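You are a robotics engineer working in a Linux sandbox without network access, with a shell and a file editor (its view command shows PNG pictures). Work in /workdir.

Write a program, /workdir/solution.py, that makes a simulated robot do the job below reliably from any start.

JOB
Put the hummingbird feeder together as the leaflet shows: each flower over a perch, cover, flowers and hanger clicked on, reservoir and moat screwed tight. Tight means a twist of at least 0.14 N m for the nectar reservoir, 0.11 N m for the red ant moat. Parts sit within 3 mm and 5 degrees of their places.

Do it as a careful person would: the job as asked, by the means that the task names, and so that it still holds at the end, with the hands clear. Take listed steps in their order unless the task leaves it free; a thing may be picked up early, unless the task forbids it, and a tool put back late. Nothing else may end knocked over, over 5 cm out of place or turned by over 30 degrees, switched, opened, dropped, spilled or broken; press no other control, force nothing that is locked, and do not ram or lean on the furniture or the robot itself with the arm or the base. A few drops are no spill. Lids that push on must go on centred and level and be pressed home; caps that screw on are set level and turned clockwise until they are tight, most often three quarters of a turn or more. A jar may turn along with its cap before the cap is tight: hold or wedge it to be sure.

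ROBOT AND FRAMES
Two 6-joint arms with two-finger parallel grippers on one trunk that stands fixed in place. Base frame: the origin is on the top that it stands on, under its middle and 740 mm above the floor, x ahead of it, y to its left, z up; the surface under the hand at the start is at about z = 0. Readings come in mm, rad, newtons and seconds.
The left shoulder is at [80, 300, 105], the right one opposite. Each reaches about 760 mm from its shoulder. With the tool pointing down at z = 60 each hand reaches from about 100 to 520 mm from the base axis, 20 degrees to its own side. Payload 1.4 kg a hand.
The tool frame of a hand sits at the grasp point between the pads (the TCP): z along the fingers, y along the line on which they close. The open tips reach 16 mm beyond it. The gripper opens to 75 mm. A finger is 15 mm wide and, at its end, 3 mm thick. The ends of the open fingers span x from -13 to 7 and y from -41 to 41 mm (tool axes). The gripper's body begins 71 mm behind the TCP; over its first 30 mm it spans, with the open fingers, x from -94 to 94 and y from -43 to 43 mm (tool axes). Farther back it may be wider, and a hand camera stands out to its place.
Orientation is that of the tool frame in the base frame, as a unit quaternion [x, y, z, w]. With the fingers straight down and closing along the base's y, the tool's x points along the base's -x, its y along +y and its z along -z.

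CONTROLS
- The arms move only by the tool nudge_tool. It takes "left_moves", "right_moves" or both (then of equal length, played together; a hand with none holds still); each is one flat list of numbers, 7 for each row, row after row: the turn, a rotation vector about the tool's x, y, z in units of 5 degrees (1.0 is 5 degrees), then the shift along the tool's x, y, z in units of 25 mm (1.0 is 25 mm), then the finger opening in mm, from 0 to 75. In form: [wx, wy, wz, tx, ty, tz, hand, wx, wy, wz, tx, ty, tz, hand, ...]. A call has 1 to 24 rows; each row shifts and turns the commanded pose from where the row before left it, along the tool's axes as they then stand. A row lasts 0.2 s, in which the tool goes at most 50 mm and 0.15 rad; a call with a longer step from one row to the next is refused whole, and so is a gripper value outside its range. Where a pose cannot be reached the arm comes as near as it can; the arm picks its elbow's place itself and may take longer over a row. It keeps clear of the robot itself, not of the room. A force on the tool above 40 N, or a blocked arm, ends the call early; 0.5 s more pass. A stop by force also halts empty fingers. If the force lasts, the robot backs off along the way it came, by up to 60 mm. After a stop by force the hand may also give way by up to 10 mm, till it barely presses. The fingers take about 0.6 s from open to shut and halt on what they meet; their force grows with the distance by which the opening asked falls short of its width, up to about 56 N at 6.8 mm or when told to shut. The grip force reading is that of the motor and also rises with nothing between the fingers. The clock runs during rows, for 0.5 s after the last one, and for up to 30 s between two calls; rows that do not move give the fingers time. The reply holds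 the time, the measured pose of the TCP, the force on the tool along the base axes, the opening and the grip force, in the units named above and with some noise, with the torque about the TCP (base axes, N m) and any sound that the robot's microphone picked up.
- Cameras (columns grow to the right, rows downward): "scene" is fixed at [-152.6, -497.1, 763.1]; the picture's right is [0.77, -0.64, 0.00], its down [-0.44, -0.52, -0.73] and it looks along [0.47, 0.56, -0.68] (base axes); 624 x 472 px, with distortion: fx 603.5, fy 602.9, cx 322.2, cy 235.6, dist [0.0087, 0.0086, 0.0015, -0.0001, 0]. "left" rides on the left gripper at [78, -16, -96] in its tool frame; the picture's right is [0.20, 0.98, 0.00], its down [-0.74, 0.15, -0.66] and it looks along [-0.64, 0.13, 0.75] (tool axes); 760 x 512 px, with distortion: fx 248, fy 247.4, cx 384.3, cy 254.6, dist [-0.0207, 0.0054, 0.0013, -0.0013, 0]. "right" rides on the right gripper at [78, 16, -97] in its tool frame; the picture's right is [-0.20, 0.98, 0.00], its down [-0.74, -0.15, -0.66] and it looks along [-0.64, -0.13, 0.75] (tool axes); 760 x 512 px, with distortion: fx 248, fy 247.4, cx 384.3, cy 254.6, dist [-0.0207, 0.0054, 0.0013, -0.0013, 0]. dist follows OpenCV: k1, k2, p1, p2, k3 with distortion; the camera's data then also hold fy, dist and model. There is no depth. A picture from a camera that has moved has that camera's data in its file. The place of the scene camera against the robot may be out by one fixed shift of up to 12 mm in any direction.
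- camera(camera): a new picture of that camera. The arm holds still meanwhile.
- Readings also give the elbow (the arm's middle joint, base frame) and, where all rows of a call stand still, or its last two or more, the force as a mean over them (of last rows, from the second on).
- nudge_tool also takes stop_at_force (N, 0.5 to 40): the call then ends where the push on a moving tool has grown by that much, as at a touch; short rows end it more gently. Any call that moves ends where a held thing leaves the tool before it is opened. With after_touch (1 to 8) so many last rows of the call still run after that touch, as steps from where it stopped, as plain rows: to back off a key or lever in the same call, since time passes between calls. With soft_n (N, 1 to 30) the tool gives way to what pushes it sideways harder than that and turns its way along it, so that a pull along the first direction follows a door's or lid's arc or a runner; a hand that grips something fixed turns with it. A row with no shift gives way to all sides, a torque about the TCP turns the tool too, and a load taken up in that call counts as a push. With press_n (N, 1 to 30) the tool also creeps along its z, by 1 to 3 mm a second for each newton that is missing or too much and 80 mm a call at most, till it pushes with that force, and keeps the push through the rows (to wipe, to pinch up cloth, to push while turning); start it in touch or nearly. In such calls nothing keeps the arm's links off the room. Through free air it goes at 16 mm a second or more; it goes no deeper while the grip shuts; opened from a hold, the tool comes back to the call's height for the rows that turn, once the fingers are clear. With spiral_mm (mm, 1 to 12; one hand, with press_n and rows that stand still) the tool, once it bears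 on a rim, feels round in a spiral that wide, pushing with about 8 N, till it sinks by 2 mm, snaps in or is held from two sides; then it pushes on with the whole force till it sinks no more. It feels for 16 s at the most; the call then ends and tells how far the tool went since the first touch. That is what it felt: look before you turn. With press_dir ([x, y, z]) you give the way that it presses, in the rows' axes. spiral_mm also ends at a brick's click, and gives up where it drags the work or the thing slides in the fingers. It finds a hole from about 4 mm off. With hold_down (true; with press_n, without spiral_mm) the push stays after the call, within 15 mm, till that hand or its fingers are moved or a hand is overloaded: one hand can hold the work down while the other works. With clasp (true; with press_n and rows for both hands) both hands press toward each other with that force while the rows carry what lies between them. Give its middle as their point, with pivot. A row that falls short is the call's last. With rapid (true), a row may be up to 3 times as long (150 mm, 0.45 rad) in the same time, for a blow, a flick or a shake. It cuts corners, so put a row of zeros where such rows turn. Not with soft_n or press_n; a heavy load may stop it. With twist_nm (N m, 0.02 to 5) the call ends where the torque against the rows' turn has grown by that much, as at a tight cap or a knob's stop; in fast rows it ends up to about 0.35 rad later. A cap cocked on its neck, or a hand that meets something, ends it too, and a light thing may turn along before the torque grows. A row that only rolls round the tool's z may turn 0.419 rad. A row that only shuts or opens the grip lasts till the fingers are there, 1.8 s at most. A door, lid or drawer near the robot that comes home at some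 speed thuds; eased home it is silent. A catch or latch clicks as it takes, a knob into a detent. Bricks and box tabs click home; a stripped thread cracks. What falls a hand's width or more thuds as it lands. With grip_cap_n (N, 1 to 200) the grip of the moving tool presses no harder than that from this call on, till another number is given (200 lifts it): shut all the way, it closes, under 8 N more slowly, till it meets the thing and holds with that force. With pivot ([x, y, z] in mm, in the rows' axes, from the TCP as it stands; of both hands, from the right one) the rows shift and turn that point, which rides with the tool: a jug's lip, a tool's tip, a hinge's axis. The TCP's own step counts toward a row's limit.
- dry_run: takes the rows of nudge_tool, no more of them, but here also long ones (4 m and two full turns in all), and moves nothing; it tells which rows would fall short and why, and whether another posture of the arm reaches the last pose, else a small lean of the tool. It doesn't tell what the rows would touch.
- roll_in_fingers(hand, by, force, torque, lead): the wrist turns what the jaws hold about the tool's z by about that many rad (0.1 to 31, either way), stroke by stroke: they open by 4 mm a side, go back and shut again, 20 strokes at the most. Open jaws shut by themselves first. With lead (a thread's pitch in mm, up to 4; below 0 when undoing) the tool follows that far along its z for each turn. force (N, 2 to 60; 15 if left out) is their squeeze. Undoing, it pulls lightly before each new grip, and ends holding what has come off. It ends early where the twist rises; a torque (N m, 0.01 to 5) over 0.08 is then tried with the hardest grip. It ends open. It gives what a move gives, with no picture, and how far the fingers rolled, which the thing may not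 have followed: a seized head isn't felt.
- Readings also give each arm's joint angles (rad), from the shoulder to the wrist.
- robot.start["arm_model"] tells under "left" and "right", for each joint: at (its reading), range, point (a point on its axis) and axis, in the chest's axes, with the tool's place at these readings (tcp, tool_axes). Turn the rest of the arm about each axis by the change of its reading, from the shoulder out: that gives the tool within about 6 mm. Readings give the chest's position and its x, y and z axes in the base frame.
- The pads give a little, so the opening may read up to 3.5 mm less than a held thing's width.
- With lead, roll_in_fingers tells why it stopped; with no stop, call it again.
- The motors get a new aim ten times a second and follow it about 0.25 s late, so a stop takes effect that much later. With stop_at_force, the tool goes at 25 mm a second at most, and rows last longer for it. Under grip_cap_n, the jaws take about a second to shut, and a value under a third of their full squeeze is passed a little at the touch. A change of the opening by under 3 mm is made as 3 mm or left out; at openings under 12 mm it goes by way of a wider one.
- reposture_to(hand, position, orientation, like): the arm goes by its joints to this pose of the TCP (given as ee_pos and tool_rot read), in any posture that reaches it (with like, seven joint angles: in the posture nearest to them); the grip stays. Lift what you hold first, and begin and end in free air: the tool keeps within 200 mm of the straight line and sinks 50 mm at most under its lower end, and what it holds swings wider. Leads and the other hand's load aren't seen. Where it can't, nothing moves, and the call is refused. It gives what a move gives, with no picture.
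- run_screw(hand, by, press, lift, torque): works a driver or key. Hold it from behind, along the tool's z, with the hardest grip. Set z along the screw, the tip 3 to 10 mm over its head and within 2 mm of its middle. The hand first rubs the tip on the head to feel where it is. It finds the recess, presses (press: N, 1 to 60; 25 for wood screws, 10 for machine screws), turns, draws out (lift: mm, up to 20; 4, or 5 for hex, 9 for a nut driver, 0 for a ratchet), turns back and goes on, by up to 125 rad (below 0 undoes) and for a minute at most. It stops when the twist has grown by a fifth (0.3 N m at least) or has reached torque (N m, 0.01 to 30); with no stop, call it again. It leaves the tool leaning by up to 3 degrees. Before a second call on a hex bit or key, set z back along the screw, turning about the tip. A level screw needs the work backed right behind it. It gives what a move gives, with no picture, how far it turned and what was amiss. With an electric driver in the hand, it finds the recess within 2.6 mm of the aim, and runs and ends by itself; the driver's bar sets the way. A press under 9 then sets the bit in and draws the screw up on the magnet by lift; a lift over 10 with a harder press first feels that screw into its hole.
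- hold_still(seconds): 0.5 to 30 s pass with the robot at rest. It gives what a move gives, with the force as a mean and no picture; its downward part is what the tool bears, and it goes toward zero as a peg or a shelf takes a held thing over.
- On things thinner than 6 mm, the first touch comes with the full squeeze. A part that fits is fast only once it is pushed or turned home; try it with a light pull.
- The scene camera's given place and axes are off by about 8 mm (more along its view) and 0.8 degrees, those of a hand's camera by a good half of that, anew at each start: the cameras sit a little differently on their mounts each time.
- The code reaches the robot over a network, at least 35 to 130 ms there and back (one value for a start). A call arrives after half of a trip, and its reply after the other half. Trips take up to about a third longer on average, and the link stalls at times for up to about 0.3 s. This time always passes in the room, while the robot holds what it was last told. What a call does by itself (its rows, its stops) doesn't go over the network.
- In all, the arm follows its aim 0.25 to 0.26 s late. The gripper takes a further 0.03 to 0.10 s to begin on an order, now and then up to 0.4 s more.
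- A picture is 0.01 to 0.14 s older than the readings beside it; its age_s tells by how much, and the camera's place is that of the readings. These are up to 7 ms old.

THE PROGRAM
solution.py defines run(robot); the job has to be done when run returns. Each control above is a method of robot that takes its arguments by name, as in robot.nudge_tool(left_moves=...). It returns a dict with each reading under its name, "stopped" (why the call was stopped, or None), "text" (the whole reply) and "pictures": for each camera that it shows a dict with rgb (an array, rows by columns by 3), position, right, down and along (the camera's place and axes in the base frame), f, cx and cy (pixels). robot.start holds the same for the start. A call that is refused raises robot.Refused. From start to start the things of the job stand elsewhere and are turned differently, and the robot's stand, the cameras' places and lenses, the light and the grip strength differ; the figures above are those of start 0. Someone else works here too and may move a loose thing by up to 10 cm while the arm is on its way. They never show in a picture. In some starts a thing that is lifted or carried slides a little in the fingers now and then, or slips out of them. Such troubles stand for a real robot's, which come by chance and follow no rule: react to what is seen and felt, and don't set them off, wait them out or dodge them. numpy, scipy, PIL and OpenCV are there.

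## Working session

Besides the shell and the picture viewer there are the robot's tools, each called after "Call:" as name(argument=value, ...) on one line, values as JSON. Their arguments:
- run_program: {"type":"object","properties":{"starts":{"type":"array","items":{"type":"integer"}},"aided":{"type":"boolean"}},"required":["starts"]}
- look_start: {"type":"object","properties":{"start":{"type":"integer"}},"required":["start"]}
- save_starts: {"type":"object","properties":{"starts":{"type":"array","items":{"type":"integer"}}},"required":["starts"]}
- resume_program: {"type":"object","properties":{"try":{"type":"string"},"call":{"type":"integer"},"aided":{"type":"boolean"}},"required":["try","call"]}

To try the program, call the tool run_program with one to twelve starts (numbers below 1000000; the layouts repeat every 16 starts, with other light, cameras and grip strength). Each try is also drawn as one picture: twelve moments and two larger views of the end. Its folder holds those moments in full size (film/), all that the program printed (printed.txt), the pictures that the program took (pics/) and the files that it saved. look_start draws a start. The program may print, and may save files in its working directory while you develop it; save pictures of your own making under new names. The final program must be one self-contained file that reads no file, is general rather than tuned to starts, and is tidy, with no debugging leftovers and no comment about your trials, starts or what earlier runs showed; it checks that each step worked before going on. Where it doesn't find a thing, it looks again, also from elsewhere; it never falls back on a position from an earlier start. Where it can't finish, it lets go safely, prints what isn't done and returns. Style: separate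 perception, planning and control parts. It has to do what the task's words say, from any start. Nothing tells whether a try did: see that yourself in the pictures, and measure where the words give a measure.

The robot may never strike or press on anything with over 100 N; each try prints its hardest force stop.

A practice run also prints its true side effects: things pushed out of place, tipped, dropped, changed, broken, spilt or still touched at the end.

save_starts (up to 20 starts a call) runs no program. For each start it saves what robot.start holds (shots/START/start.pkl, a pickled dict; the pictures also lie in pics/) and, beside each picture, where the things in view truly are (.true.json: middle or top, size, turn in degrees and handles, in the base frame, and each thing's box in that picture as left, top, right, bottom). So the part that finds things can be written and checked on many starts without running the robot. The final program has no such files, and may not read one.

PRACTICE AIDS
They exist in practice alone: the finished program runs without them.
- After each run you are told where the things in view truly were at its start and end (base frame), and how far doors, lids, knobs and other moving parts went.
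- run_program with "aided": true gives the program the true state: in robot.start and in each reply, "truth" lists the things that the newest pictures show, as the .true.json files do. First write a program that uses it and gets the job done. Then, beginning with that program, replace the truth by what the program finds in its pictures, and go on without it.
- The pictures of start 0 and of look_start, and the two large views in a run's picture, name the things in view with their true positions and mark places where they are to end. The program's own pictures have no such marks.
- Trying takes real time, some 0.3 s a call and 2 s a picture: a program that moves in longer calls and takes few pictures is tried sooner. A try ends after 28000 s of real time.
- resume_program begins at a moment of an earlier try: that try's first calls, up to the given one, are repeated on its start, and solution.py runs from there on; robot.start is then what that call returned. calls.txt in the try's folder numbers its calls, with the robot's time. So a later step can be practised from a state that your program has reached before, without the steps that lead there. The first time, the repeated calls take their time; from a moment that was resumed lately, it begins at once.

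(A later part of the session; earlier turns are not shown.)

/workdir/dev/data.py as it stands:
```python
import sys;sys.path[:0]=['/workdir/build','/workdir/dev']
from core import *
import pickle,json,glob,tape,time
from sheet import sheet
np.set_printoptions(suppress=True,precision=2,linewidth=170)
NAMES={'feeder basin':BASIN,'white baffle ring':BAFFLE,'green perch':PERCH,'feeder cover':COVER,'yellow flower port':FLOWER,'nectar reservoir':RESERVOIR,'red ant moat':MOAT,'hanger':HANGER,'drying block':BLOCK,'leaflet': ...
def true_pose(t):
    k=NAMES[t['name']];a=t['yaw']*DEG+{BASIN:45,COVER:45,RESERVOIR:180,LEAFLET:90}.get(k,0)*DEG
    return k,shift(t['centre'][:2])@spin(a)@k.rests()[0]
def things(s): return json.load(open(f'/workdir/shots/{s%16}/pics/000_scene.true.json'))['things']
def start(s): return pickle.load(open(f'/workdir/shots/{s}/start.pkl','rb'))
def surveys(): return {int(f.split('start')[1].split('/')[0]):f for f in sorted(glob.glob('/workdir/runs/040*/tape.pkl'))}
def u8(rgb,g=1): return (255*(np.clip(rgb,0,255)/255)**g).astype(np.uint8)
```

```bash
cd /workdir; cat src/45_search.py; cat dev/harness.py
```

```text
# ======================================================================================
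# Perception: finding things by colour and silhouette
# ======================================================================================

ROBOT = -2
# The leaflet's red drawings: place across and up its face, and half their width and height.
DRAWINGS = np.array([(152, 220, 32, 24), (50, 208, 33, 18), (-51, 230, 28, 24), (-152, 216, 26, 16),
                     (152, 120, 28, 16), (50, 121, 20, 12), (-50, 138, 12, 11), (102, 37, 22, 14), (-102, 48, 25, 25)])


def ramp(values, low, high):
    return np.clip((values - low) / (high - low), 0, 1)


def within_reach(points, reach=800):
    bases = np.array([nominal_base(side)[:2, 3] for side in SIDES])
    return (norm(points[..., None, :2] - bases).min(-1) < reach) & (points[..., X] > -200)


def colour_evidence(picture, camera):
    """For each colour, how much each pixel looks like it, judged against the table's grey."""
    logs = np.log(cv2.GaussianBlur(picture.rgb, (0, 0), 0.6).clip(0) + 10)
    tints = np.dstack([logs[..., 0] - logs[..., 1], logs[..., 2] - logs[..., 1], logs.max(2)])
    coarse = tints[4::8, 4::8]
    rays = picture.rays(lattice(*map(np.arange, coarse.shape[:2]))[:, ::-1] * 8 + 4) @ camera[:3, :3].T
    on_table = within_reach(camera[:3, 3] + rays * (camera[Z, 3] / np.maximum(-rays[:, Z:], 1e-3)), 520)
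    grey = (norm(coarse[..., :2]) < 0.3) & (on_table.reshape(coarse.shape[:2]) | (on_table.sum() < 100))
    grey &= coarse[..., 2] > np.percentile(coarse[grey, 2], 70) - 0.7
    typical = np.median(coarse[grey], axis=0)
    weights = (grey * np.exp(-((coarse - typical) ** 2 @ [50, 50, 6]))).astype(np.float32)
    blur = (0, 0), picture.focal[0] ** -1 * 2500
    local = (cv2.GaussianBlur((coarse - typical) * weights[..., None], *blur)
             / (cv2.GaussianBlur(weights, *blur)[..., None] + 0.02))
    red, blue, light = np.moveaxis(tints - typical - cv2.resize(local, tuple(picture.size)), 2, 0)
    magenta = red + blue
    evidence = {RED: ramp(red, 0.45, 0.85) * ramp(blue + 0.5 * red, 0, 0.15),
                YELLOW: ramp(-blue - 2 * red, 0.1, 0.35) * ramp(red, -0.2, -0.05) * ramp(-blue, 0.25, 0.5),
                GREEN: ramp(-magenta, 0.25, 0.55) * ramp(-red, 0.15, 0.3),
                WHITE: ramp(light, 0.08, 0.26) * ramp(-abs(magenta), -0.14, -0.07) * ramp(-abs(blue), -0.35, -0.2),
                BLACK: ramp(-light, 0.5, 1.0) * ramp(-abs(magenta), -0.45, -0.25) * ramp(-red, -0.45, -0.25),
                CREAM: ramp(light, -0.7, -0.2) * ramp(-abs(magenta), -0.2, -0.1)}
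    evidence[PINK] = ramp(magenta, 0.06, 0.14) * ramp(light, -1.1, -0.7) * (1 - evidence[RED])
    evidence[TAN] = ramp(red - blue, 0.25, 0.45) * ramp(-blue - 0.6 * red, 0, 0.1) * ramp(red, 0.05, 0.12) \
        * (1 - evidence[YELLOW])
    return {colour: values.astype(np.float32) for colour, values in evidence.items()}


class View:
    """A picture, the place of its camera, and what is known to stand in front of it."""
    STEP = 3

    def __init__(self, picture, camera, solids, spheres, evidence=None):
        self.picture, self.camera, self.from_world = picture, camera, inverse(camera)
        self.eye = camera[:3, 3]
        self.solids = [(shape, self.from_world @ pose) for shape, pose in solids]
        self.spheres = apply(self.from_world, spheres[:, :3]), spheres[:, 3]
        self.evidence = evidence or colour_evidence(picture, camera)

    def pixels(self, points):
        return self.picture.pixels(apply(self.from_world, points))

    def on_plane(self, pixels, height):
        rays = self.picture.rays(pixels) @ self.camera[:3, :3].T
        return self.eye + rays * ((self.eye[Z] - height) / np.maximum(-rays[..., Z:], 1e-3))

    @cached_property
    def layers(self):
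        """Coarse pictures of the depth and the index of the solid that shows in each pixel."""
        valid = self.picture.valid[::self.STEP, ::self.STEP]
        slopes = self.picture.rays(lattice(*map(np.arange, valid.shape))[:, ::-1] * self.STEP)[:, :2]
        depths, owners = first_hits(slopes, self.solids)
        covered = (sphere_depths(slopes, *self.spheres) < depths) | ~valid.ravel()
        return np.where(covered, 0, depths).reshape(valid.shape), np.where(covered, ROBOT, owners).reshape(valid.shape)

    def presence(self, index, kind):
        """Pixels in which the solid should show, and the share of them that has its colours."""
        shown = self.layers[1] == index
        matching = sum(self.evidence[colour][::self.STEP, ::self.STEP][shown] for colour in set(kind.colours))
        return shown.sum() * self.STEP ** 2, matching.sum() / max(shown.sum(), 1)

    def free_depths(self, ignored):
        """How far the camera sees in each pixel, if the ignored solids are not there."""
        depths = np.where(np.isin(self.layers[1], ignored), FAR, self.layers[0]).astype(np.float32)
        depths = cv2.erode(depths, np.ones((3, 3)))
        return np.repeat(np.repeat(depths, self.STEP, 0), self.STEP, 1)[:self.picture.size[1], :self.picture.size[0]]

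    def unhidden(self, points, free_depths):
        local = apply(self.from_world, points)
        limits = cv2.remap(free_depths, self.picture.pixels(local).astype(np.float32), None, cv2.INTER_NEAREST)
        return ((local[..., Z] > 10) & (local[..., Z] < limits)).astype(np.float32)


@dataclass
class Sighting:
    kind: Kind
    pose: np.ndarray
    score: float
    fit: object = None

    @property
    def middle(self):
        return apply(self.pose, self.kind.shape.middle)

    @property
    def rating(self):
        """Its score by colour and the fit of its edges, taken together."""
        return (self.score + self.fit.support[0] + self.fit.detail[0]) / 3


def silhouettes(kind, pose, eye, height, cell):
    """A template for each colour: the thing as seen from the eye, cast onto a level plane."""
    samples = kind.shape.samples(round(kind.shape.radius / 24, 1))
    points, middle = apply(pose, samples), apply(pose, kind.shape.middle)
    order = np.argsort(-norm(points - eye))
    cast = eye + (points - eye) * ((eye[Z] - height) / (eye[Z] - points[:, Z:]).clip(20))
    cells = np.round((cast - middle)[order, :2] / cell * 2).astype(int).clip(-80, 80)
    half = abs(cells).max(0) // 2 + 5
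    labels = np.full(4 * half + 1, -1)
    labels[tuple((cells + 2 * half).T)] = kind.colour_at(samples)[order]
    masks = {colour: cv2.morphologyEx(np.float32(labels == colour), cv2.MORPH_CLOSE, np.ones((3, 3)))
             for colour in set(kind.colours)}
    return {colour: cv2.blur(mask, (2, 2))[::2, ::2] for colour, mask in masks.items()}


def overlap_scores(templates, evidence, visible):
    """How well the templates match the evidence at each place: 1 if fully, with a clear surround."""
    def correlate(image, kernel):
        return cv2.filter2D(image, -1, kernel, borderType=cv2.BORDER_CONSTANT).clip(0)
    whole = sum(templates.values())
    near, wide = (cv2.dilate(np.float32(whole > 0.2), cv2.getStructuringElement(cv2.MORPH_ELLIPSE, (size, size)))
                  for size in (3, 9))
    coloured = sum(evidence.values()) * visible
    common = sum(correlate(evidence[colour] * visible, template) for colour, template in templates.items())
    expected, found = correlate(visible, whole ** 2), correlate(coloured ** 2, near)
    clutter = correlate(coloured + 0.4 * (1 - visible), wide - near) / (wide - near).sum()
    return 2 * common / (expected + found + 1e-3) * np.sqrt(ramp(expected / (whole ** 2).sum(), 0, 0.85)) - clutter


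def patches(view, kind, free_depths):
    """Table places of the patches of colour that are large enough for a thing of that kind."""
    height = apply(kind.rests()[0], kind.shape.middle)[Z]
    main = kind.colours[len(kind.colours) // 2]
    mask = np.uint8((view.evidence[main] > 0.4) & (free_depths > 0))
    if main in (BLACK, WHITE, PINK):
        mask = cv2.morphologyEx(mask, cv2.MORPH_OPEN, np.ones((3, 3)))
    places = view.on_plane(np.c_[columns, rows], height)
    depths = apply(view.from_world, places)[:, Z]
    usable = within_reach(places) & (depths < free_depths[rows, columns])
    labels = cv2.connectedComponents(mask)[1][rows, columns][usable]
    areas = np.bincount(labels, (depths[usable] / view.picture.focal[0]) ** 2, 1) / kind.shape.radius ** 2
    found = [places[usable][labels == label] for label in np.flatnonzero((areas > 0.08) & (areas < 60))]
    return [patch for patch in found if len(patch) >= 12]


def match(view, kind, rest, patch, free_depths):
    """The poses in which a thing in that resting pose fits a patch of colour best."""
    height, cell = apply(rest, kind.shape.middle)[Z], kind.shape.radius / 13
    patch = view.on_plane(view.pixels(patch), height)
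    centre = np.median(patch[:, :2], axis=0)
    low = np.maximum(patch[:, :2].min(0), centre - 60 * cell) - 20 * cell
    high = np.minimum(patch[:, :2].max(0), centre + 60 * cell) + 20 * cell
    xs, ys = np.arange(low[X], high[X], cell), np.arange(low[Y], high[Y], cell)
    grid = lattice(xs, ys, [height]).reshape(len(xs), len(ys), 3)
    visible, pixels = view.unhidden(grid, free_depths), view.pixels(grid)
    evidence = {colour: sample(view.evidence[colour], pixels) for colour in set(kind.colours)}
    yaws = np.arange(0, max(kind.period_at(rest), 1e-3), 10 * DEG)
    scores = np.array([overlap_scores(silhouettes(kind, shift(centre) @ spin(yaw) @ rest, view.eye, height, cell),
                                      evidence, visible) for yaw in yaws])
    best, found = scores.max(0), []
    for i, j in np.argwhere((best > 0.45) & (best == cv2.dilate(best, np.ones((13, 13)))) & within_reach(grid)):
        first = scores[:, i, j].argmax()
        other_end = scores * (abs(wrap(yaws - yaws[first])) > 2)[:, None, None] * (norm(grid - grid[i, j]) < 5 * cell)
        for turn, row, column in ((first, i, j), np.unravel_index(other_end.argmax(), scores.shape)):
            if turn == first and (row, column) == (i, j) or other_end[turn, row, column] > best[i, j] - 0.1:
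                found.append(Sighting(kind, shift([xs[row], ys[column]]) @ spin(yaws[turn]) @ rest,
                                      scores[turn, row, column]))
    return found


def find_things(view, kinds, ignored, fallen=()):
    """Sightings of things of these kinds on the table, best first. The ignored solids hide nothing."""
    free_depths = view.free_depths(ignored)
    sightings = [sighting for kind in kinds for patch in patches(view, kind, free_depths)
                 for rest in kind.rests(kind in fallen) for sighting in match(view, kind, rest, patch, free_depths)]
    return sorted(sightings, key=lambda sighting: -sighting.score)


def same_place(a, b):
    """Whether two things would overlap so much that only one of them can be there."""
    radii = [min(thing.kind.shape.high[:2]) for thing in (a, b)]
    return LEAFLET not in (a.kind, b.kind) and norm((a.middle - b.middle)[:2]) < max(*radii, 0.75 * sum(radii))


def distinct(sightings):
    kept = []
    for sighting in sightings:
        if not any(same_place(sighting, other) for other in kept):
            kept.append(sighting)
    return kept


def find_leaflet(view, ignored):
    """The upright leaflet, by its pattern of red drawings on blank paper."""
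    seen = np.float32(view.free_depths(ignored) > 0)
    reddish = cv2.GaussianBlur(view.evidence[RED] + view.evidence[PINK], (0, 0), 1) * seen
    blank = view.evidence[CREAM] * seen
    marks = DRAWINGS[:, None, :2] + DRAWINGS[:, None, 2:] * circle(4, 0.5)
    margins = DRAWINGS[:, None, :2] + (DRAWINGS[:, None, 2:] + 14) * circle(4)
    spots = np.insert(np.r_[marks, margins].reshape(-1, 2), 0, 0, axis=1)
    face = apply(LEAFLET.rests()[0] @ spin(LEAFLET_LEAN, Y), spots)
    places = lattice(np.arange(300, 900, 16), np.arange(-600, 600, 16), np.arange(-70, 71, 7) * DEG)
    for step in (4, 1, 0):
        scores = []
        for chunk in np.array_split(places, len(places) // 20000 + 1):
            pixels = view.picture.pixels(apply(view.from_world @ shift(chunk[:, :2]) @ spin(chunk[:, 2]), face))
            red, paper, shown = (sample(image, pixels).reshape(-1, 2, len(DRAWINGS), 4).mean(3)
                                 for image in (reddish, blank, seen))
            scores.append(((red[:, 0] - red[:, 1]) * (0.3 + 0.7 * paper[:, 1]) - 0.3 * shown[:, 0]).sum(1))
        best = places[np.argmax(np.concatenate(scores))]
        places = best + lattice(*[np.arange(-4, 5)] * 3) * [step, step, 0.4 * step * DEG]
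    return Sighting(LEAFLET, shift(best[:2]) @ spin(best[2]) @ LEAFLET.rests()[0], scores[0].max())


# Points on a spigot's outline: how far across the line of sight, how far along it, and how high on the cover.
SPIGOT_OUTLINE = np.r_[lattice([-3.7, 3.7], [0], [12.5, 15.5, 18.5]), [(-2.2, 2.5, 21), (0, 3.3, 21), (2.2, 2.5, 21)]]


def cover_turn(view, pose):
    """The turn of the cover that puts its spigots on edges, if one turn clearly does."""
    turns, up = np.arange(-45, 45) * DEG, pose[:3, Z]
    feet = apply(pose @ spin(turns[:, None] + np.arange(4) * QUARTER), [SPIGOT_RADIUS, 0, 0]).reshape(-1, 1, 3)
    across = np.cross(up, feet - view.eye)
    across /= norm(across)[..., None]
    outward = SPIGOT_OUTLINE[:, [X]] * across + SPIGOT_OUTLINE[:, [Y]] * np.cross(across, up)
    points = feet + outward + SPIGOT_OUTLINE[:, [Z]] * up
    pixels = view.pixels(points).reshape(-1, 2)
    normals = view.pixels(points + 0.1 * outward).reshape(-1, 2) - pixels
    strengths = edge_strengths(view.picture, pixels, normals / (norm(normals)[:, None] + 1e-9),
                               np.zeros((len(pixels), 3)), 0)[1].mean(1).reshape(points.shape[:2])
    shown = view.unhidden(points + 0.6 * outward + 0.06 * (view.eye - points), view.free_depths([]))
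    edges = shown * np.maximum(strengths - 1, 0) / (strengths + 4)
    scores = (np.minimum(edges[:, :3].mean(1), edges[:, 3:6].mean(1)) + edges.mean(1)).reshape(-1, 4).sum(1)
    best = scores.argmax()
    rivals = scores[abs(wrap(turns - turns[best], QUARTER)) > 12 * DEG]
    return turns[best] if scores[best] > 1.5 * rivals.max() + 0.25 else None


def colour_search(view, things, pivot, spread, free_depths, random):
    """The motion about a pivot that lays things (kind, pose) best on their colours.

    The motion is drawn from twists with the given spread, in ever narrower rounds.
    """
    clouds = []
    for kind, pose in things:
        samples = kind.shape.samples(round(kind.shape.radius / 6, 1))
        samples = samples[random.permutation(len(samples))[:60]]
        clouds.append((apply(inverse(pivot) @ pose, samples), kind.colour_at(samples)))
    elite = np.zeros((1, 6))
    for narrowing in (1, 0.3, 0.1, 0.03):
        twists = elite[random.integers(len(elite), size=2500)] + random.normal(size=(2500, 6)) * spread * narrowing
        motions = shift(twists[:, 3:])
        motions[:, :3, :3] = Rotation.from_rotvec(twists[:, :3]).as_matrix()
        scores = -0.01 * norm(twists / (spread + 1e-9)) ** 2
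        for cloud, colours in clouds:
            points = apply(pivot @ motions, cloud)
            pixels, shown = view.pixels(points), view.unhidden(points, free_depths)
            matching = sum(sample(view.evidence[colour], pixels) * (colours == colour) for colour in set(colours))
            scores += ((matching * shown).sum(1) + 4) / (shown.sum(1) + 8)
        order = np.argsort(-scores)
        elite = twists[order[:25]]
    return pivot @ motions[order[0]] @ inverse(pivot)
"""dev wrapper: tape, log, checkpoints, resume"""
import sys,os,shutil,pickle,time,glob,traceback,json,collections,io
os.environ['OMP_NUM_THREADS']='1'
sys.path[:0]=['/workdir/build','/workdir/dev']
import core
from core import *
Body.presses=Body.attempts=0
np.set_printoptions(suppress=True,precision=1,linewidth=200)
NAMES={'feeder basin':BASIN,'white baffle ring':BAFFLE,'green perch':PERCH,'feeder cover':COVER,'yellow flower port':FLOWER,'nectar reservoir':RESERVOIR,'red ant moat':MOAT,'hanger':HANGER,'drying block':BLOCK,'leaflet':LEAFLET}
KINDS={k.name:k for k in NAMES.values()}
class P(pickle.Pickler):
    def persistent_id(s,o):
        if isinstance(o,Kind): return ('kind',o.name)
        if isinstance(o,Step): return ('step',o.kind.name)
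        if isinstance(o,Proxy): return ('robot',0)
class U(pickle.Unpickler):
    robot=None
    def persistent_load(s,p): return KINDS[p[1]] if p[0]=='kind' else next(t for t in STEPS if t.kind.name==p[1]) if p[0]=='step' else s.robot
def load_job(path,robot):
    u=U(open(path,'rb'));u.robot=robot;return u.load()
class Proxy:
    def __init__(s,robot,n=0,record=True):
        s.r=robot;s.Refused=robot.Refused;s.n=n;s.truth={};s.start=s.keep(robot.start,True);s.clock=robot.start.get('clock',0);s.pics=0
        s.f=open('tape.pkl','wb') if record else None;s.put('start',{},s.start)
    def keep(s,d,pics):
        d={k:d[k] for k in d.keys() if k!='pictures' or pics}
        if pics: d['pictures']={c:dict(p) for c,p in dict(d['pictures']).items()}
        s.last=d
        return d
    def put(s,name,kw,d):
        if s.f: pickle.dump((name,kw,d,s.n),s.f);s.f.flush()
    def __getattr__(s,name):
        def call(**kw):
            d=s.keep(getattr(s.r,name)(**kw),name=='camera');s.n+=1;s.clock=d.get('clock',s.clock);s.put(name,kw,d);s.pics+=name=='camera'
            if name=='nudge_tool':
                side='left' if 'left_moves' in kw else 'right';rows=np.reshape(kw[side+'_moves'],(-1,7))
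                log(f"  . {side[0]} {len(rows)}r F{np.array(d[side+'_wrist_force'])} Tz{d[side+'_wrist_torque'][2]:.2f} w{d[side+'_grip_width']:.1f} z{d[side+'_ee_pos'][2]:.1f}"+(f" STOP {d['stopped']}" if d['stopped'] else '')+(f" HEARD {d['heard']}" if d.get('heard') else ''))
            return d
        return call
G=dict(log=None,proxy=None,depth=0,hook=None)
def log(text):
    G['log'].write(f"{G['proxy'].n:4d} {G['proxy'].clock:6.0f} "+' '*G['depth']+text+'\n');G['log'].flush()
def short(a):
    if isinstance(a,Body): return f'{a.kind.name}@{a.middle.round()}'
    if isinstance(a,Step): return a.kind.name
    if isinstance(a,Kind): return a.name
    if isinstance(a,Move): return f'[{a.side} tilt{np.arccos(-a.tool[2,2])/DEG:.0f} at{a.tool[:3,3].round()} c{a.cost:.1f} b{[b.kind.name for b in a.blockers]} g{a.goal}]'
    if isinstance(a,(str,bool,int)): return str(a)
    if isinstance(a,(float,np.floating,np.bool_)): return f'{a:.2f}'
    return ''
def report(w,truth):
    out=[];T=[(NAMES.get(t['name']),t) for t in truth or []]
    def err(b):
        c=[(norm(np.array(t['centre'])-b.middle),i) for i,(k,t) in enumerate(T) if k is b.kind]
        return b.middle-T[min(c)[1]][1]['centre'] if c and min(c)[0]<60 else None
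    ref=err(w.feeder) if w.feeder in w.bodies else None
    for b in w.bodies:
        tag=('H' if isinstance(b.parent,ArmModel) else 'F' if b.parent or b is w.feeder else '')
        if not(b.seen or b.absent or tag=='H' or b.unsettled or not b.confirmed): continue
        e=err(b);s=b.kind.name[:3]+tag+('' if b.seen else '!' if b.absent else '-')+('' if b.confirmed else '?')+('~' if b.unsettled else '')
        if e is not None and b.kind is not LEAFLET:
            if tag and ref is not None and b is not w.feeder:
                if tag=='H' or b.unsettled: s+=str(e-ref).replace('  ',' ')
            else: s+=str(e).replace('  ',' ') if tag else f'{norm(e):.0f}'
        out.append(s)
    return ' '.join(out)
def instrument():
    def wrap_(cls,name,result=False):
        f=getattr(cls,name)
        def g(self,*a,**kw):
            if not result: log(f"{name}({' '.join(filter(None,map(short,a)))})")
            G['depth']+=1;t=time.process_time()
            try: r=f(self,*a,**kw)
            except Setback as e:
                if not getattr(e,'told',0): e.told=1;log(f'SETBACK {e}')
                raise
            finally: G['depth']-=1
            if result: log(f"{name}({' '.join(filter(None,map(short,a)))}) -> {short(r)} {time.process_time()-t:.1f}s")
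            return r
        setattr(cls,name,g)
    for cls,names in((Scout,'survey make_out search look_at_part'),(Handler,'let_go approach take set_down stow'),(Job,'put_on press press_again press_stack screw')):
        for n in names.split():
            if hasattr(cls,n): wrap_(cls,n)
    for cls,names in((Router,'pick place'),(Arm,'insert seek close travel'),(Job,'examine')):
        for n in names.split(): wrap_(cls,n,True)
    look=Rig.look;observe=World.observe
    def ob(w,picture):
        px=G['proxy']
        if px and px.f and px.n:
            os.makedirs('ws',exist_ok=True)
            with open(f'ws/{px.n}.pkl','wb') as f: P(f).dump(w)
        observe(w,picture)
    World.observe=ob
    def g(rig,cam):
        t=time.process_time();look(rig,cam);log(f"LOOK {cam} {time.process_time()-t:.1f}s "+report(rig.world,G['proxy'].last.get('truth')))
        if G['hook']: G['hook'](rig,cam)
    Rig.look=g
    persist=Job.persist
    def p(job,action,*a,**kw):
        def act(*a):
            n=G['proxy'].n
            if G['proxy'].f:
                os.makedirs('ck',exist_ok=True)
                with open(f"ck/{n}_{G['proxy'].clock:.1f}.pkl",'wb') as f: P(f).dump(job)
            log(f"== CK {action.__name__} {' '.join(map(short,a))}");return action(*a)
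        return persist(job,act,*a,**kw)
    Job.persist=p
def run(robot):
    t0=time.time();shutil.copy('/workdir/build/core.py','core_used.py');G['log']=open('log.txt','w');instrument()
    clock=robot.start['clock']
    if clock>0:
        c=json.load(open('/workdir/dev/resume.json'));path,=glob.glob(f"/workdir/runs/{c['try']}*/ck/{c['call']}_*.pkl")
        px=G['proxy']=Proxy(robot,c['call']);job=load_job(path,px);job.rig.reply=px.start
        if not hasattr(job.rig,'sounds'): job.rig.sounds=set(c.get('sounds',[]))
    else:
        px=G['proxy']=Proxy(robot);job=Job(px);log('START '+report(job.world,robot.start.get('truth')))
    limit=json.load(open('/workdir/dev/limit.json')) if os.path.exists('/workdir/dev/limit.json') else {}
    class Enough(BaseException): pass
    buf=io.StringIO();out=sys.stdout;count=[0]
    def pr(*a):
        text=' '.join(map(str,a));log('PRINT '+text);buf.write(f'[{px.n}] '+text.replace('Trying again: ','')+' ')
        count[0]+='Trying' in text
        if count[0]>=limit.get('setbacks',99): raise Enough
    core.print=pr
    adv=Job.advance;rounds=collections.Counter()
    def a(job,step):
        rounds[step]+=1
        if step.kind.name==limit.get('until') or rounds[step]>2*step.kind.count+6+(step.kind is PERCH)*5: raise Enough
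        return adv(job,step)
    Job.advance=a
    try:
        if limit.get('exp'): exec(open('/workdir/dev/'+limit['exp']).read(),dict(globals(),job=job,px=px,limit=limit))
        else: job.run()
    except Enough: buf.write('ENOUGH')
    except Exception: log(traceback.format_exc());buf.write(traceback.format_exc()[-500:])
    print(buf.getvalue()[-900:]);print(f'calls {px.n} pics {px.pics} clock {px.clock:.0f} real {time.time()-t0:.0f} cpu {time.process_time():.0f}')
```

```bash
cd /workdir; ls runs | tail -70 | tr '\n' ' '; echo; grep -l "slipped\|left the\|leaves" runs/*/printed.txt | while read f; do echo "$f: $(grep -o -i '[^.]*\(slipped\|left the\)[^.]*' $f | head -3 | tr '\n' ';' | cut -c1-220)"; done; cat src/60_room.py | sed -n 1,120p
```

```text
042_start0 042_start2 043_start0 043_start2 044_start0 045_start0 046_start0 047_start0 048_start11 049_start11 050_start1 050_start11 050_start3 050_start9 051_start9 052_start18 052_start20 052_start21 052_start23 052_start26 052_start30 053_start30 054_start32 054_start33 054_start35 054_start38 054_start40 054_start41 054_start43 054_start44 054_start45 054_start47 055_start50 055_start57 056_start48 056_start49 056_start51 056_start52 056_start53 056_start55 056_start56 056_start58 056_start59 056_start60 056_start62 056_start63 057_start56 057_start59 057_start65 057_start67 057_start69 057_start73 057_start75 057_start76 057_start78 057_start79 058_start80 058_start81 058_start82 058_start83 058_start84 058_start85 058_start86 058_start87 058_start88 058_start89 059_start83 059_start87 060_start83 061_start83 
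runs/037_start0/printed.txt:    [610] {'stopped': 'stopped in row 5 (left hand): the held thing left the tool'};
runs/050_start9/printed.txt:  [658] stopped in row 2 (right hand): the held thing left the tool; the commanded pose is now the measured one;
runs/052_start23/printed.txt:  [677] stopped in row 1 (left hand): the held thing left the tool; the commanded pose is now the measured one;
runs/054_start40/printed.txt: [37] the perch slipped out of the fingers; [393] the reservoir slipped out of the fingers;
runs/055_start57/printed.txt: Trying again: stopped in row 1 (left hand): the held thing left the tool; the commanded pose is now the measured one;
runs/056_start51/printed.txt:  [606] stopped in row 3 (left hand): the held thing left the tool; the commanded pose is now the measured one;
runs/056_start56/printed.txt: [33] the reservoir slipped out of the fingers;
runs/056_start60/printed.txt: [37] the basin slipped out of the fingers;
runs/056_start63/printed.txt: [644] stopped in row 2 (right hand): the held thing left the tool; the commanded pose is now the measured one;
runs/057_start67/printed.txt: [32] the basin slipped out of the fingers;
runs/057_start78/printed.txt:  [471] the reservoir slipped out of the fingers;
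runs/058_start87/printed.txt: Trying again: the flower slipped out of the fingers;Trying again: the reservoir slipped out of the fingers;
# ======================================================================================
# Planning: clearance, paths and viewpoints
# ======================================================================================

ROOMY = 40.0  # a gap this wide is as good as any
JOINT_REACH = np.array([400, 400, 330, 240, 190, 100])  # how far the hand moves for a radian of each joint
PARKED = backward(shift([205, 0, 185]) @ tool_down(0, 15 * DEG))


def other_side(side):
    return "right" if side == "left" else "left"


class Cluster:
    """Spheres that stand still, as an obstacle."""

    def __init__(self, spheres):
        self.centres, self.radii = spheres[:, :3], spheres[:, 3]
        self.low, self.high = (self.centres - spheres[:, 3:]).min(0), (self.centres + spheres[:, 3:]).max(0)

    def gaps(self, points, radii, limit):
        radii = np.broadcast_to(radii, points.shape[:-1])
        result = np.full(radii.shape, float(limit))
        near = norm(points - np.clip(points, self.low, self.high)) < radii + limit
        result[near] = (cdist(points[near], self.centres) - self.radii).min(1) - radii[near]
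        return result


@dataclass
class Clearance:
    """Gaps between an arm and its surroundings, one row for each posture."""
    things: np.ndarray
    robot: np.ndarray
    table: np.ndarray
    overhang: np.ndarray  # how far the arm stands out of the space that is known to have no walls

    @property
    def least(self):
        return np.c_[self.things, self.robot, self.table].min(1)


class Room:
    """What one arm can reach and what it has to keep clear of."""
    ROBOT_MARGIN, ARM_MARGIN, JOINT_MARGIN = 12, 8, 1.5 * DEG

    def __init__(self, world, side, without=(), other_parked=False):
        self.side, self.arm, self.floor = side, world.arms[side], world.floor
        self.base, carried = self.arm.base.world, world.carried_by(self.arm)
        self.things = [body for body in world.bodies if body not in carried and body not in without]
        self.load = np.zeros((0, 4))
        for body in carried:
            if body not in without:
                points = body.kind.shape.samples(max(4, body.kind.shape.radius // 7))
                self.load = np.r_[self.load, np.c_[apply(inverse(self.arm.world) @ body.world, points),
                                                   np.ones(len(points))]]
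        other = world.arms[other_side(side)]
        spheres = other.spheres(PARKED if other_parked else None, fingers=True)
        self.clusters = [Cluster(POLE_SPHERES), Cluster(spheres + [0, 0, 0, self.ARM_MARGIN])]
        errors = self.arm.errors(self.arm.angles)
        self.low, self.high = JOINT_LOW + errors.clip(min=0), JOINT_HIGH + errors.clip(max=0)
        self.low[ELBOW] = STRAIGHTEST + errors[ELBOW]

    def reach(self, tools):
        """Joint angles for tool poses, and by how much they stay within their ranges (below 0: not at all)."""
        q = backward(inverse(self.base) @ tools)
        return q, np.nan_to_num(np.minimum(q - self.low, self.high - q).min(-1) - self.JOINT_MARGIN, nan=-1)

    def clearance(self, q, opening):
        frames = self.base @ link_frames(q)
        links, link_radii = link_spheres(frames)
        hand = np.r_[hand_spheres(self.side, round(opening)), self.load]
        centres = np.concatenate([links[:, BASE_SPHERES:], apply(frames[:, 6], hand[:, :3])], 1)
        radii = np.r_[link_radii[BASE_SPHERES:], hand[:, 3]]
        bottoms = centres[..., Z] - radii
        things = np.full((len(q), len(self.things)), ROOMY)
        for column, body in enumerate(self.things):
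            shape, middle = body.kind.shape, body.middle
            rows, spheres = np.nonzero(abs(centres[..., X] - middle[X]) < radii + shape.radius + ROOMY)
            near = norm(centres[rows, spheres] - middle) < radii[spheres] + shape.radius + ROOMY
            rows, spheres = rows[near], spheres[near]
            gaps = shape.gaps(apply(inverse(body.world), centres[rows, spheres]), radii[spheres], ROOMY)
            np.minimum.at(things[:, column], rows, gaps)
        robot = [cluster.gaps(centres, radii, ROOMY + self.ROBOT_MARGIN).min(1) for cluster in self.clusters]
        outer = np.unique(np.r_[np.arange(0, len(hand), 7), np.flatnonzero(hand[:, 3] > 8)]) - len(hand)
        robot.append((norm(centres[:, outer, None] - links[:, None, :UPPER_SPHERES]) - radii[outer, None]
                      - link_radii[:UPPER_SPHERES]).min((1, 2)))
        robot = (np.min(robot, 0) - self.ROBOT_MARGIN).clip(max=ROOMY)
        bulky = radii > 8
        overhang = (self.floor.beyond(centres[:, bulky]) + radii[bulky]).max(1).clip(0)
        return Clearance(things, robot, bottoms.min(1), overhang)


def densified(start, end, step):
    return np.linspace(start, end, int(norm((end - start) * JOINT_REACH) / step) + 2)


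def waypoints(room, start, goal, random):
    """Postures that a path may pass: above and behind both ends, and at random between them."""
    ends = room.base @ forward(np.array([start, goal]))
    escapes = [shift(distance * direction / norm(direction)) @ tool for tool in ends for distance in (30, 65, 110)
               for direction in (UP, 0.2 * UP - tool[:3, Z], 1.2 * UP - tool[:3, Z])]
    count = 70
    blends = start + random.uniform(-0.1, 1.1, (count, 1)) * (goal - start)
    lifted = shift(random.normal(0, 35, (count, 3)) + random.uniform(30, 170, (count, 1)) * UP) @ forward(blends)
    drawn_in = (spin(blends[:, 0]) @ shift(random.uniform([160, 0, 110], [360, 0, 320], (count, 3)))
                @ tool_down(0, random.uniform(0, 1, count)))
    q = backward(np.concatenate([inverse(room.base) @ escapes, lifted, drawn_in]))
    q[-count:, 4:] = blends[:, 4:] * random.uniform(0, 1, (count, 2))
    return np.clip(q[np.isfinite(q).all(1)], room.low + room.JOINT_MARGIN, room.high - room.JOINT_MARGIN)


def find_path(room, goal, opening, random):
    """A path of joint angles to the goal and the gap all along it, or None. Loads are carried low."""
    def judge(q):
        clearance = room.clearance(q, opening)
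        crowding = 0.5 * (ROOMY / clearance.least.clip(1, ROOMY) - 1) ** 2
        height = ramp(clearance.table, 55, 250) * (len(room.load) > 0)
        return clearance.least, 1 + crowding + (clearance.overhang / 15) ** 2 + 2 * height
    nodes = np.r_[[room.arm.angles, goal], waypoints(room, room.arm.angles, goal, random)]
    gaps, rates = judge(nodes)
```

```bash
cd /workdir; cat dev/exp_drop.py; cat dev/pp; cat dev/mock.py | head -80; cat dev/ed.py
```

```text
w,H=job.world,job.handler;rng=np.random.default_rng(limit.get('seed',0))
res=collections.defaultdict(list)
def nearest_truth(b,p):
    c=[t for t in px.last.get('truth') or [] if NAMES[t['name']] is b.kind]
    return min(c,key=lambda t:norm(np.array(t['centre'])-p)) if c else None
for kind,reps in ((PERCH,5),(FLOWER,4),(MOAT,4),(BAFFLE,4),(HANGER,4)):
  for b in list(w.of_kind(kind)):
    for rep in range(reps):
        try:
            if b not in w.bodies: break
            poses=free_poses(w,b,[],3)
            move=H.bring(b,Goals(poses));arm=job.arms[move.side];job.scout.park(other_side(move.side))
            h=rng.uniform(0,35);arm.travel_to(raised(move.hover,h))
            v=rng.uniform(2,28);a=rng.uniform(0,6.28);d=np.array([np.cos(a),np.sin(a),0])*v
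            arm.glide(shift(-2*d)@arm.tool,100)
            step=np.r_[0,0,0,arm.tool[:3,:3].T@d/25];op=min(arm.model.width+12,75)
            p=b.middle+2*d
            job.rig.nudge(move.side,[[*step,0],[*step,op],[*step,op],[*step,op],[0]*6+[op],[0]*6+[op]])
            arm.aim=arm.model.motors;arm.opening=op;w.forget(b);job.rig.look(move.side)
            t=nearest_truth(b,p)
            log(f"DROP {kind.name} h{35+h:.0f} v{5*v:.0f} tilt{np.arccos(-move.tool[2,2])/DEG:.0f} -> {t and (t['tilt'],t['centre'],t['yaw'],round(norm(np.array(t['centre'][:2])-p[:2])))}")
            res[kind.name].append(t and (t['tilt'],t['centre'][2]))
            job.scout.look_at(np.array([t['centre']]),np.ones(1),(140,250))
            c=[x for x in w.of_kind(kind) if norm(x.middle-t['centre'])<8 and x.confirmed]
            if not c or (t['tilt']>10 and kind in(PERCH,MOAT,BAFFLE)) or t['tilt']>130:
                for x in w.of_kind(kind):
                    if norm(x.middle-t['centre'])<25: w.bodies.remove(x)
                nb=Body(w.belief,kind);nb.anchor(None,shift(t['centre'][:2])@kind.rests()[0],ON_TABLE);nb.confirmed=True;w.bodies.append(nb)
                job.scout.look_at(np.array([t['centre']]),np.ones(1),(140,250),shunned=[c.world[:3,3] for c in w.cameras.values()])
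                break
            b=c[0]
        except Setback as e:
            log(f'EXP setback {e}')
            try: H.free_hands(None,[])
            except Setback: pass
print(dict(res))
#!/bin/bash
# runs stdin with post.py loaded
export OMP_NUM_THREADS=1; cd /workdir/dev; { echo "import sys;sys.path.insert(0,'/workdir/dev')"; echo "from post import *"; cat; } > /tmp/pp_$$.py; python3 /tmp/pp_$$.py; rm /tmp/pp_$$.py
import sys;sys.path.insert(0,'/workdir/dev')
from data import *
import core,collections,traceback,io,contextlib
def layout(s):
    T={}
    for c in('scene','left','right'):
        for t in json.load(open(f'/workdir/shots/{s}/pics/000_{c}.true.json'))['things']: T[(t['name'],tuple(t['centre']))]=t
    try:
        for t in json.load(open(f'/workdir/dev/extra{s}.json')): T[(t['name'],tuple(t['centre']))]=t
    except FileNotFoundError: pass
    return [true_pose(t) for t in T.values()]
class Robot:
    class Refused(Exception): pass
    def __init__(s,k):
        s.start=start(k);s.q={x:read_joints(x,s.start) for x in SIDES};s.w=dict.fromkeys(SIDES,75.);s.calls=0;s.pics=0;s.time=0;s.heard=None;s.twist=0;s.job=None;s.worst=(99,);s.log=[];s.screwed=collections.Counter()
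    def nudge_tool(s,left_moves=None,right_moves=None,**kw):
        side='left' if left_moves else 'right';rows=np.reshape(left_moves or right_moves,(-1,7));assert len(rows)<=24 and np.isfinite(rows).all()
        P=forward(s.q[side]);Q=[]
        for r in rows:
            tw=r[:6]*ROW_UNITS;assert norm(tw[:3])<=.15 and norm(tw[3:])<=50 and 0<=r[6]<=75;P=P@from_twist(tw);Q.append(backward(P));assert np.isfinite(Q[-1]).all()
        s.q[side]=Q[-1];w=s.job.world;arm=w.arms[side];tool=arm.base.world@forward(Q[-1]+arm.errors(Q[-1]))
        near=min(((norm(apply(b.world,g.height*UP)-apply(tool,g.point)),i,b,g) for i,b in enumerate(w.bodies) if b.kind in GRIPS for g in GRIPS[b.kind]+tuple(g for g in FAR_GRIPS if g.kind is b.kind)+((TOP_GRIPS[b.kind],) if b.kind in TOP_GRIPS else ())),key=lambda x:x[0])
        if rows[-1,6]==0:
            if s.w[side]!=getattr(s,'held'+side,None): s.w[side]=near[3].width if near[0]<6 else 0;setattr(s,'held'+side,s.w[side])
        else: s.w[side]=rows[-1,6];setattr(s,'held'+side,None)
        if len(Q)>6:
            room=Room(w,side,without=[near[2]] if near[0]<30 and not s.job.arms[side].held else []);Q=np.array(Q);c=room.clearance(Q+arm.errors(Q[-1]),s.w[side]);m=c.least[2:-4].min()
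            if m<s.worst[0] and m<min(c.least[0],c.least[-1])-1: s.worst=(round(m,1),s.calls,side)
        s.calls+=1;s.time+=len(rows)*.2+.6;d=dict(stopped=None,heard=s.heard);s.heard=None
        for x,q in s.q.items():
            g=-SIDES[x];d[x+'_joint angles']=[g*q[0],q[1],0,q[2],q[3],g*q[4]+np.pi/2,g*q[5]];d[x+'_ee_pos']=(nominal_base(x)@forward(q))[:3,3];d[x+'_grip_width']=s.w[x];d[x+'_wrist_force']=[0,0,0];d[x+'_wrist_torque']=[0,0,s.twist]
        return d
def simulate(k,verbose=False):
    T=layout(k);r=Robot(k);stats=collections.Counter();times=collections.Counter()
    def observe(w,pic):
        if not w.bodies:
            for kind,P in T:
                b=Body(w.belief,kind);w.bodies.append(b);b.anchor(None,P,ON_TABLE);b.confirmed=b.turn_known=True
                w.floor.extend(apply(P,kind.shape.vertices),0 if kind is LEAFLET else 35)
        for b in w.bodies: b.seen=True
    World.observe=observe;World.uncertainty=lambda *a:.3
    def look(rig,cam): r.pics+=1;observe(rig.world,None)
    Rig.look=look
    def bear(a,force,attitude,point,turn=0.,lead=0.):
        BEAR(a,0,attitude,point,turn,lead)
        if force>=20: a.rig.sounds.add('snap')
        if turn:
            key='res' if a.tool[2,3]<170 else 'moat';r.screwed[key]-=turn;a.rig.reply[a.side+'_wrist_torque']=[0,0,.4 if r.screwed[key]>{'res':2,'moat':3}[key]*2*np.pi else .05]
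    Arm.bear=bear;Arm.despite_friction=lambda a,path:np.array([a.model.motors_for(q) for q in path])
    def lower(a,tool): LOWER(a,tool);a.ease(tool);return 0
    Arm.lower=lower;Arm.insert=lambda a,tool,point,depth:a.lower(raised(tool,-depth))
    ev=[]
    def wrapm(cls,name,f):
        def g(self,*a,**kw):
            if f: ev.append(f(self,*a));verbose and print(r.calls,ev[-1],file=sys.stderr)
            t=time.time()
            try: return ORIG[cls,name](self,*a,**kw)
            finally: times[name]+=time.time()-t
        ORIG.setdefault((cls,name),getattr(cls,name));setattr(cls,name,g)
    tilt=lambda m:f'{m.side[0].upper()}{np.arccos(-m.tool[2,2])/DEG:.0f}'
    wrapm(Handler,'take',lambda h,b,m:f'{b.kind.name[:3]}:{tilt(m)}');wrapm(Handler,'set_down',lambda h,b,m:f'v{tilt(m)}');wrapm(Handler,'stow',lambda h,b,*a:'STOW')
    wrapm(Job,'put_on',lambda j,st,b,m,seat:f'>{tilt(m)}');wrapm(Job,'grasp_on_top',lambda j,b,m:f'top{tilt(m) if m else None}')
    wrapm(Router,'pick',None);wrapm(Router,'place',None);wrapm(Arm,'travel',None)
    t0=time.time();job=r.job=Job(r);out=io.StringIO()
    with contextlib.redirect_stdout(out):
        try: job.run()
        except Exception: print(traceback.format_exc()[-900:])
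    msgs=collections.Counter(out.getvalue().strip().split('\n'))
    print(f'L{k} {time.time()-t0:.0f}s calls {r.calls} pics {r.pics} sim {r.time:.0f}s worst {r.worst} site {None if job.site is None else job.site[:2,3]}',{a:round(b) for a,b in times.items() if a in('pick','place','travel')});print('  ',' '.join(ev)[:700])
    for m,n in msgs.items():
        if 'put together' not in m: print('   !',n,m)
    return job
BEAR,LOWER,ORIG=Arm.bear,Arm.lower,{}
if __name__=='__main__':
    for k in map(int,sys.argv[1].split(',')): simulate(k,len(sys.argv)>2)
def sub(f,a,b,n=1):
    f='/workdir/'+f if '/' in f else __import__('glob').glob(f'/workdir/src/{f}*')[0]
    s=open(f).read();assert s.count(a)>=1,(f,a);assert n!=1 or s.count(a)==1,('ambiguous',f,a);open(f,'w').write(s.replace(a,b))
def block(f,a,b,new):
    """replaces from the text a up to (not including) the text b"""
    f='/workdir/'+f if '/' in f else __import__('glob').glob(f'/workdir/src/{f}*')[0]
    s=open(f).read();i=s.index(a);j=s.index(b,i+1) if b else len(s);open(f,'w').write(s[:i]+new+s[j:])
```

```bash
cd /workdir; for r in 056_start51 056_start63 052_start23; do echo "== $r"; grep -B9 -A3 "SETBACK stopped" runs/$r/log.txt | cut -c1-150 | head -16; done; for r in 054_start40 056_start56 056_start60 057_start78; do echo "== $r"; grep -B5 -A0 "SETBACK the .* slipped" runs/$r/log.txt | cut -c1-150 | head -14; done
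```

```text
== 056_start51
 600   1252      . r 23r F[1.4 0.7 2. ] Tz-0.04 w33.9 z188.3
 600   1252   travel() -> True 1.6s
 601   1258      . l 20r F[ 0.5 -1.  -0.7] Tz-0.01 w35.0 z64.9
 601   1258   travel() -> True 1.0s
 602   1258   LOOK left 0.4s floF floF han3 perF covF perF floF perF
 603   1260     . l 7r F[-0.1 -0.1  2.3] Tz0.00 w35.0 z24.4
 604   1261     . l 3r F[-1.8  0.8  0.5] Tz-0.02 w35.0 z24.1
 605   1262     . l 3r F[ 1.1 -0.6 -0.8] Tz0.03 w35.0 z23.3
 606   1264     . l 3r F[-0.3 -0.3  0.2] Tz0.00 w18.7 z23.0 STOP stopped in row 3 (left hand): the held thing left the tool; the commanded pose is now
 606   1264   SETBACK stopped in row 3 (left hand): the held thing left the tool; the commanded pose is now the measured one
 606   1264 PRINT Trying again: stopped in row 3 (left hand): the held thing left the tool; the commanded pose is now the measured one.
 606   1264 == CK a hanger
 606   1264 let_go(38.70)
== 056_start63
 638   1386      . l 19r F[0.7 0.5 1.8] Tz0.00 w46.0 z186.4
 638   1386   travel() -> True 1.6s
 639   1391      . r 16r F[ 0.9 -0.2  0.6] Tz0.00 w34.4 z62.2
 639   1391   travel() -> True 1.0s
 640   1391   LOOK right 0.4s floF floF perF basF[-4. -1.3 0.3] perF covF han6
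 641   1392     . r 4r F[ 1.8  1.2 -0.2] Tz0.02 w34.4 z61.7
 642   1394     . r 7r F[-0.5 -0.1  1.6] Tz-0.05 w34.4 z23.1
 643   1396     . r 3r F[-0.9 -0.3  0.6] Tz0.00 w34.4 z21.5
 644   1397     . r 3r F[-0.3  0.2  0.5] Tz0.02 w17.2 z21.5 STOP stopped in row 2 (right hand): the held thing left the tool; the commanded pose is no
 644   1397   SETBACK stopped in row 2 (right hand): the held thing left the tool; the commanded pose is now the measured one
 644   1397 PRINT Trying again: stopped in row 2 (right hand): the held thing left the tool; the commanded pose is now the measured one.
 644   1397 == CK a hanger
 644   1397 let_go(37.20)
== 052_start23
 670   1407      . l 20r F[-2.4  0.4 -3.1] Tz0.00 w37.9 z278.7
 671   1412      . l 20r F[-0.8  2.5 -1.1] Tz0.00 w37.9 z258.2
 671   1412   travel() -> True 0.9s
 672   1412   LOOK left 0.5s lea moaF dry11 resF covF hanF floF perF
 673   1414     . l 4r F[ 1.3 -2.1  2.5] Tz0.00 w37.9 z262.1
 674   1416     . l 7r F[ 1.9 -2.3  2.5] Tz0.01 w37.9 z219.0
 675   1417     . l 3r F[ 0.6 -0.1  1. ] Tz-0.02 w37.9 z223.4
 676   1418     . l 3r F[ 0.6 -1.7  1.3] Tz0.04 w37.9 z218.9
 677   1419     . l 3r F[-0.1  0.   1.3] Tz0.01 w17.2 z219.5 STOP stopped in row 1 (left hand): the held thing left the tool; the commanded pose is no
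 677   1419   SETBACK stopped in row 1 (left hand): the held thing left the tool; the commanded pose is now the measured one
 677   1419 PRINT Trying again: stopped in row 1 (left hand): the held thing left the tool; the commanded pose is now the measured one.
 677   1419 == CK a hanger
 677   1419 let_go(37.20)
== 054_start40
  35     96     . l 6r F[ 1.1 -0.3 -2. ] Tz0.01 w15.0 z53.6
  36     96   LOOK left 0.4s lea flo2 flo1 flo3 perH[-1.3 2.2 -0.9] res3 han6 per4 dry4
  36     96  place() -> [left tilt0 at[136.  80.  20.] c0.0 b[] g0] 0.0s
  36     96  set_down(perch@[272.   0.  41.] [left tilt0 at[136.  80.  20.] c0.0 b[] g0])
  37     99      . l 11r F[ 2.1 -1.7 -0.3] Tz-0.03 w0.0 z56.0 STOP stopped in row 11 (left hand): the held thing left the tool; the commanded pose is 
  37     99    SETBACK the perch slipped out of the fingers
--
 390    751     . l 10r F[0.1 0.2 0.8] Tz0.03 w74.9 z35.5
 391    752     . l 3r F[-0.6  0.6  0.3] Tz0.01 w74.9 z33.0
 392    755     . l 3r F[-1.5  1.1  1. ] Tz0.02 w57.0 z32.8
 392    755  close() ->  0.0s
 393    757    . l 10r F[ 0.  -0.5  1. ] Tz0.04 w42.3 z80.0 STOP stopped in row 8 (left hand): the held thing left the tool; the commanded pose is now
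 393    757  SETBACK the reservoir slipped out of the fingers
== 056_start56
  30     96      . l 3r F[-2.6  1.4 -1.4] Tz0.06 w75.0 z90.2
  31     98      . l 9r F[ 0.2 -1.3  0.8] Tz0.03 w75.0 z30.3
  32    101      . l 3r F[ 0.6 -0.3  1.7] Tz0.05 w57.0 z29.2
  32    101   close() ->  0.0s
  33    103     . l 10r F[ 1.2 -2.   1.4] Tz-0.03 w40.8 z88.7 STOP stopped in row 10 (left hand): the held thing left the tool; the commanded pose is 
  33    103   SETBACK the reservoir slipped out of the fingers
== 056_start60
  35    130    . r 7r F[ 1.6  0.2 -4. ] Tz0.03 w9.2 z57.1
  36    130  LOOK right 0.6s flo4 baf4 basH[ 4.3 0.7 -0.1] dry3 per4 cov3 lea han4
  36    130 place() -> [right tilt0 at[315.  -4.  24.] c0.0 b[] g0] 0.0s
  36    130 set_down(basin@[ 426. -120.   46.] [right tilt0 at[315.  -4.  24.] c0.0 b[] g0])
  37    133     . r 9r F[0.9 0.3 1.2] Tz0.02 w0.0 z60.4 STOP stopped in row 6 (right hand): the held thing left the tool; the commanded pose is now th
  37    133   SETBACK the basin slipped out of the fingers
== 057_start78
 469    954    . r 10r F[-1.2  0.6 -2.4] Tz-0.01 w57.0 z87.0
 470    954  LOOK right 0.1s resH[-3.9 -0.2 1.7]
 470    954 place() -> [right tilt75 at[291.  -9. 130.] c1.1 b[] g0] 0.0s
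 470    954 put_on(reservoir reservoir@[ 376. -430.   91.] [right tilt75 at[291.  -9. 130.] c1.1 b[] g0])
 471    957     . r 21r F[-0.1  0.9  1.3] Tz-0.02 w37.1 z97.5 STOP stopped in row 9 (right hand): the held thing left the tool; the commanded pose is 
 471    957   SETBACK the reservoir slipped out of the fingers
```

```bash
cd /workdir; echo '{"setbacks":8}' > dev/limit.json; cat src/10_geometry.py | sed -n 1,110p; grep -n "def tool_down" -A8 src/*.py; grep -n "rests(" src/*.py
```

```text
# ======================================================================================
# Models: geometry
# ======================================================================================

DEG = np.pi / 180
X, Y, Z = 0, 1, 2
UP = np.array([0.0, 0.0, 1.0])


def norm(v):
    return np.linalg.norm(v, axis=-1)


def wrap(angle, period=2 * np.pi):
    return (angle + period / 2) % period - period / 2


def shift(offset):
    """Translation(s) as 4x4 pose(s)."""
    offset = np.asarray(offset, float)
    pose = np.tile(np.eye(4), offset.shape[:-1] + (1, 1))
    pose[..., :offset.shape[-1], 3] = offset
    return pose


def spin(angle, axis=Z):
    """Rotation(s) about a coordinate axis as 4x4 pose(s)."""
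    pose = np.tile(np.eye(4), np.shape(angle) + (1, 1))
    i, j = (axis + 1) % 3, (axis + 2) % 3
    pose[..., i, i] = pose[..., j, j] = np.cos(angle)
    pose[..., j, i] = np.sin(angle)
    pose[..., i, j] = -pose[..., j, i]
    return pose


def raised(pose, height):
    return shift(np.multiply.outer(height, UP)) @ pose


def turned(pose, angle, centre):
    """The pose turned about the vertical through a point."""
    return shift(centre) @ spin(angle) @ shift(-centre) @ pose


def inverse(pose):
    result = np.zeros_like(pose)
    result[..., :3, :3] = np.swapaxes(pose[..., :3, :3], -1, -2)
    result[..., :3, 3] = -(result[..., :3, :3] @ pose[..., :3, 3:])[..., 0]
    result[..., 3, 3] = 1
    return result


def apply(pose, points):
    """Points (n, 3) or one point carried by one pose or by a stack of poses."""
    points = np.asarray(points, float)
    moved = points @ np.swapaxes(pose[..., :3, :3], -1, -2)
    return moved + (pose[..., None, :3, 3] if points.ndim > 1 else pose[..., :3, 3])


def from_twist(twist):
    """Pose of a twist: rotation vector, then translation."""
    pose = shift(twist[3:])
    pose[:3, :3] = cv2.Rodrigues(np.array(twist[:3], float))[0]
    return pose


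def to_twist(pose):
    return np.r_[Rotation.from_matrix(pose[:3, :3]).as_rotvec(), pose[:3, 3]]


def rigid(pose):
    """The pose, freed of rounding errors that would grow from product to product."""
    return from_twist(to_twist(pose))


def adjoint(pose):
    """Matrix that carries a twist from the pose's own frame into the outer one."""
    rotation, result = pose[:3, :3], np.zeros((6, 6))
    result[:3, :3] = result[3:, 3:] = rotation
    result[3:, :3] = np.cross(pose[:3, 3], rotation.T).T
    return result


def between(start, end, share):
    return start @ from_twist(to_twist(inverse(start) @ end) * share)


def alike(a, b, distance, angle):
    """Whether two poses differ by less than a distance and an angle."""
    twist = to_twist(inverse(a) @ b)
    return norm(twist[3:]) < distance and norm(twist[:3]) < angle


def heading(rotation):
    """Angle of the turn about the vertical that comes nearest to a rotation."""
    return np.arctan2(rotation[..., 1, 0] - rotation[..., 0, 1], rotation[..., 0, 0] + rotation[..., 1, 1])


def angle_between(a, b):
    return np.arccos(np.clip((a * b).sum(-1) / (norm(a) * norm(b)), -1, 1))


def tool_down(yaw, pitch):
    """Tool orientation: fingers down, swung forward by pitch, facing along yaw."""
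    return spin(yaw) @ spin(np.pi - np.asarray(pitch), Y)


def lattice(*axes):
    """All combinations of the values on the axes, one per row."""
    return np.stack(np.meshgrid(*axes, indexing="ij"), -1).reshape(-1, len(axes)).astype(float)
src/10_geometry.py:103:def tool_down(yaw, pitch):
src/10_geometry.py-104-    """Tool orientation: fingers down, swung forward by pitch, facing along yaw."""
src/10_geometry.py-105-    return spin(yaw) @ spin(np.pi - np.asarray(pitch), Y)
src/10_geometry.py-106-
src/10_geometry.py-107-
src/10_geometry.py-108-def lattice(*axes):
src/10_geometry.py-109-    """All combinations of the values on the axes, one per row."""
src/10_geometry.py-110-    return np.stack(np.meshgrid(*axes, indexing="ij"), -1).reshape(-1, len(axes)).astype(float)
src/10_geometry.py-111-
src/20_shapes.py:25:    def rests(self, fallen=False):
src/45_search.py:141:    height = apply(kind.rests()[0], kind.shape.middle)[Z]
src/45_search.py:185:                 for rest in kind.rests(kind in fallen) for sighting in match(view, kind, rest, patch, free_depths)]
src/45_search.py:211:    face = apply(LEAFLET.rests()[0] @ spin(LEAFLET_LEAN, Y), spots)
src/45_search.py:222:    return Sighting(LEAFLET, shift(best[:2]) @ spin(best[2]) @ LEAFLET.rests()[0], scores[0].max())
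src/65_grasps.py:198:    rests = np.array([spin(yaw) @ rest for rest in kind.rests()
```

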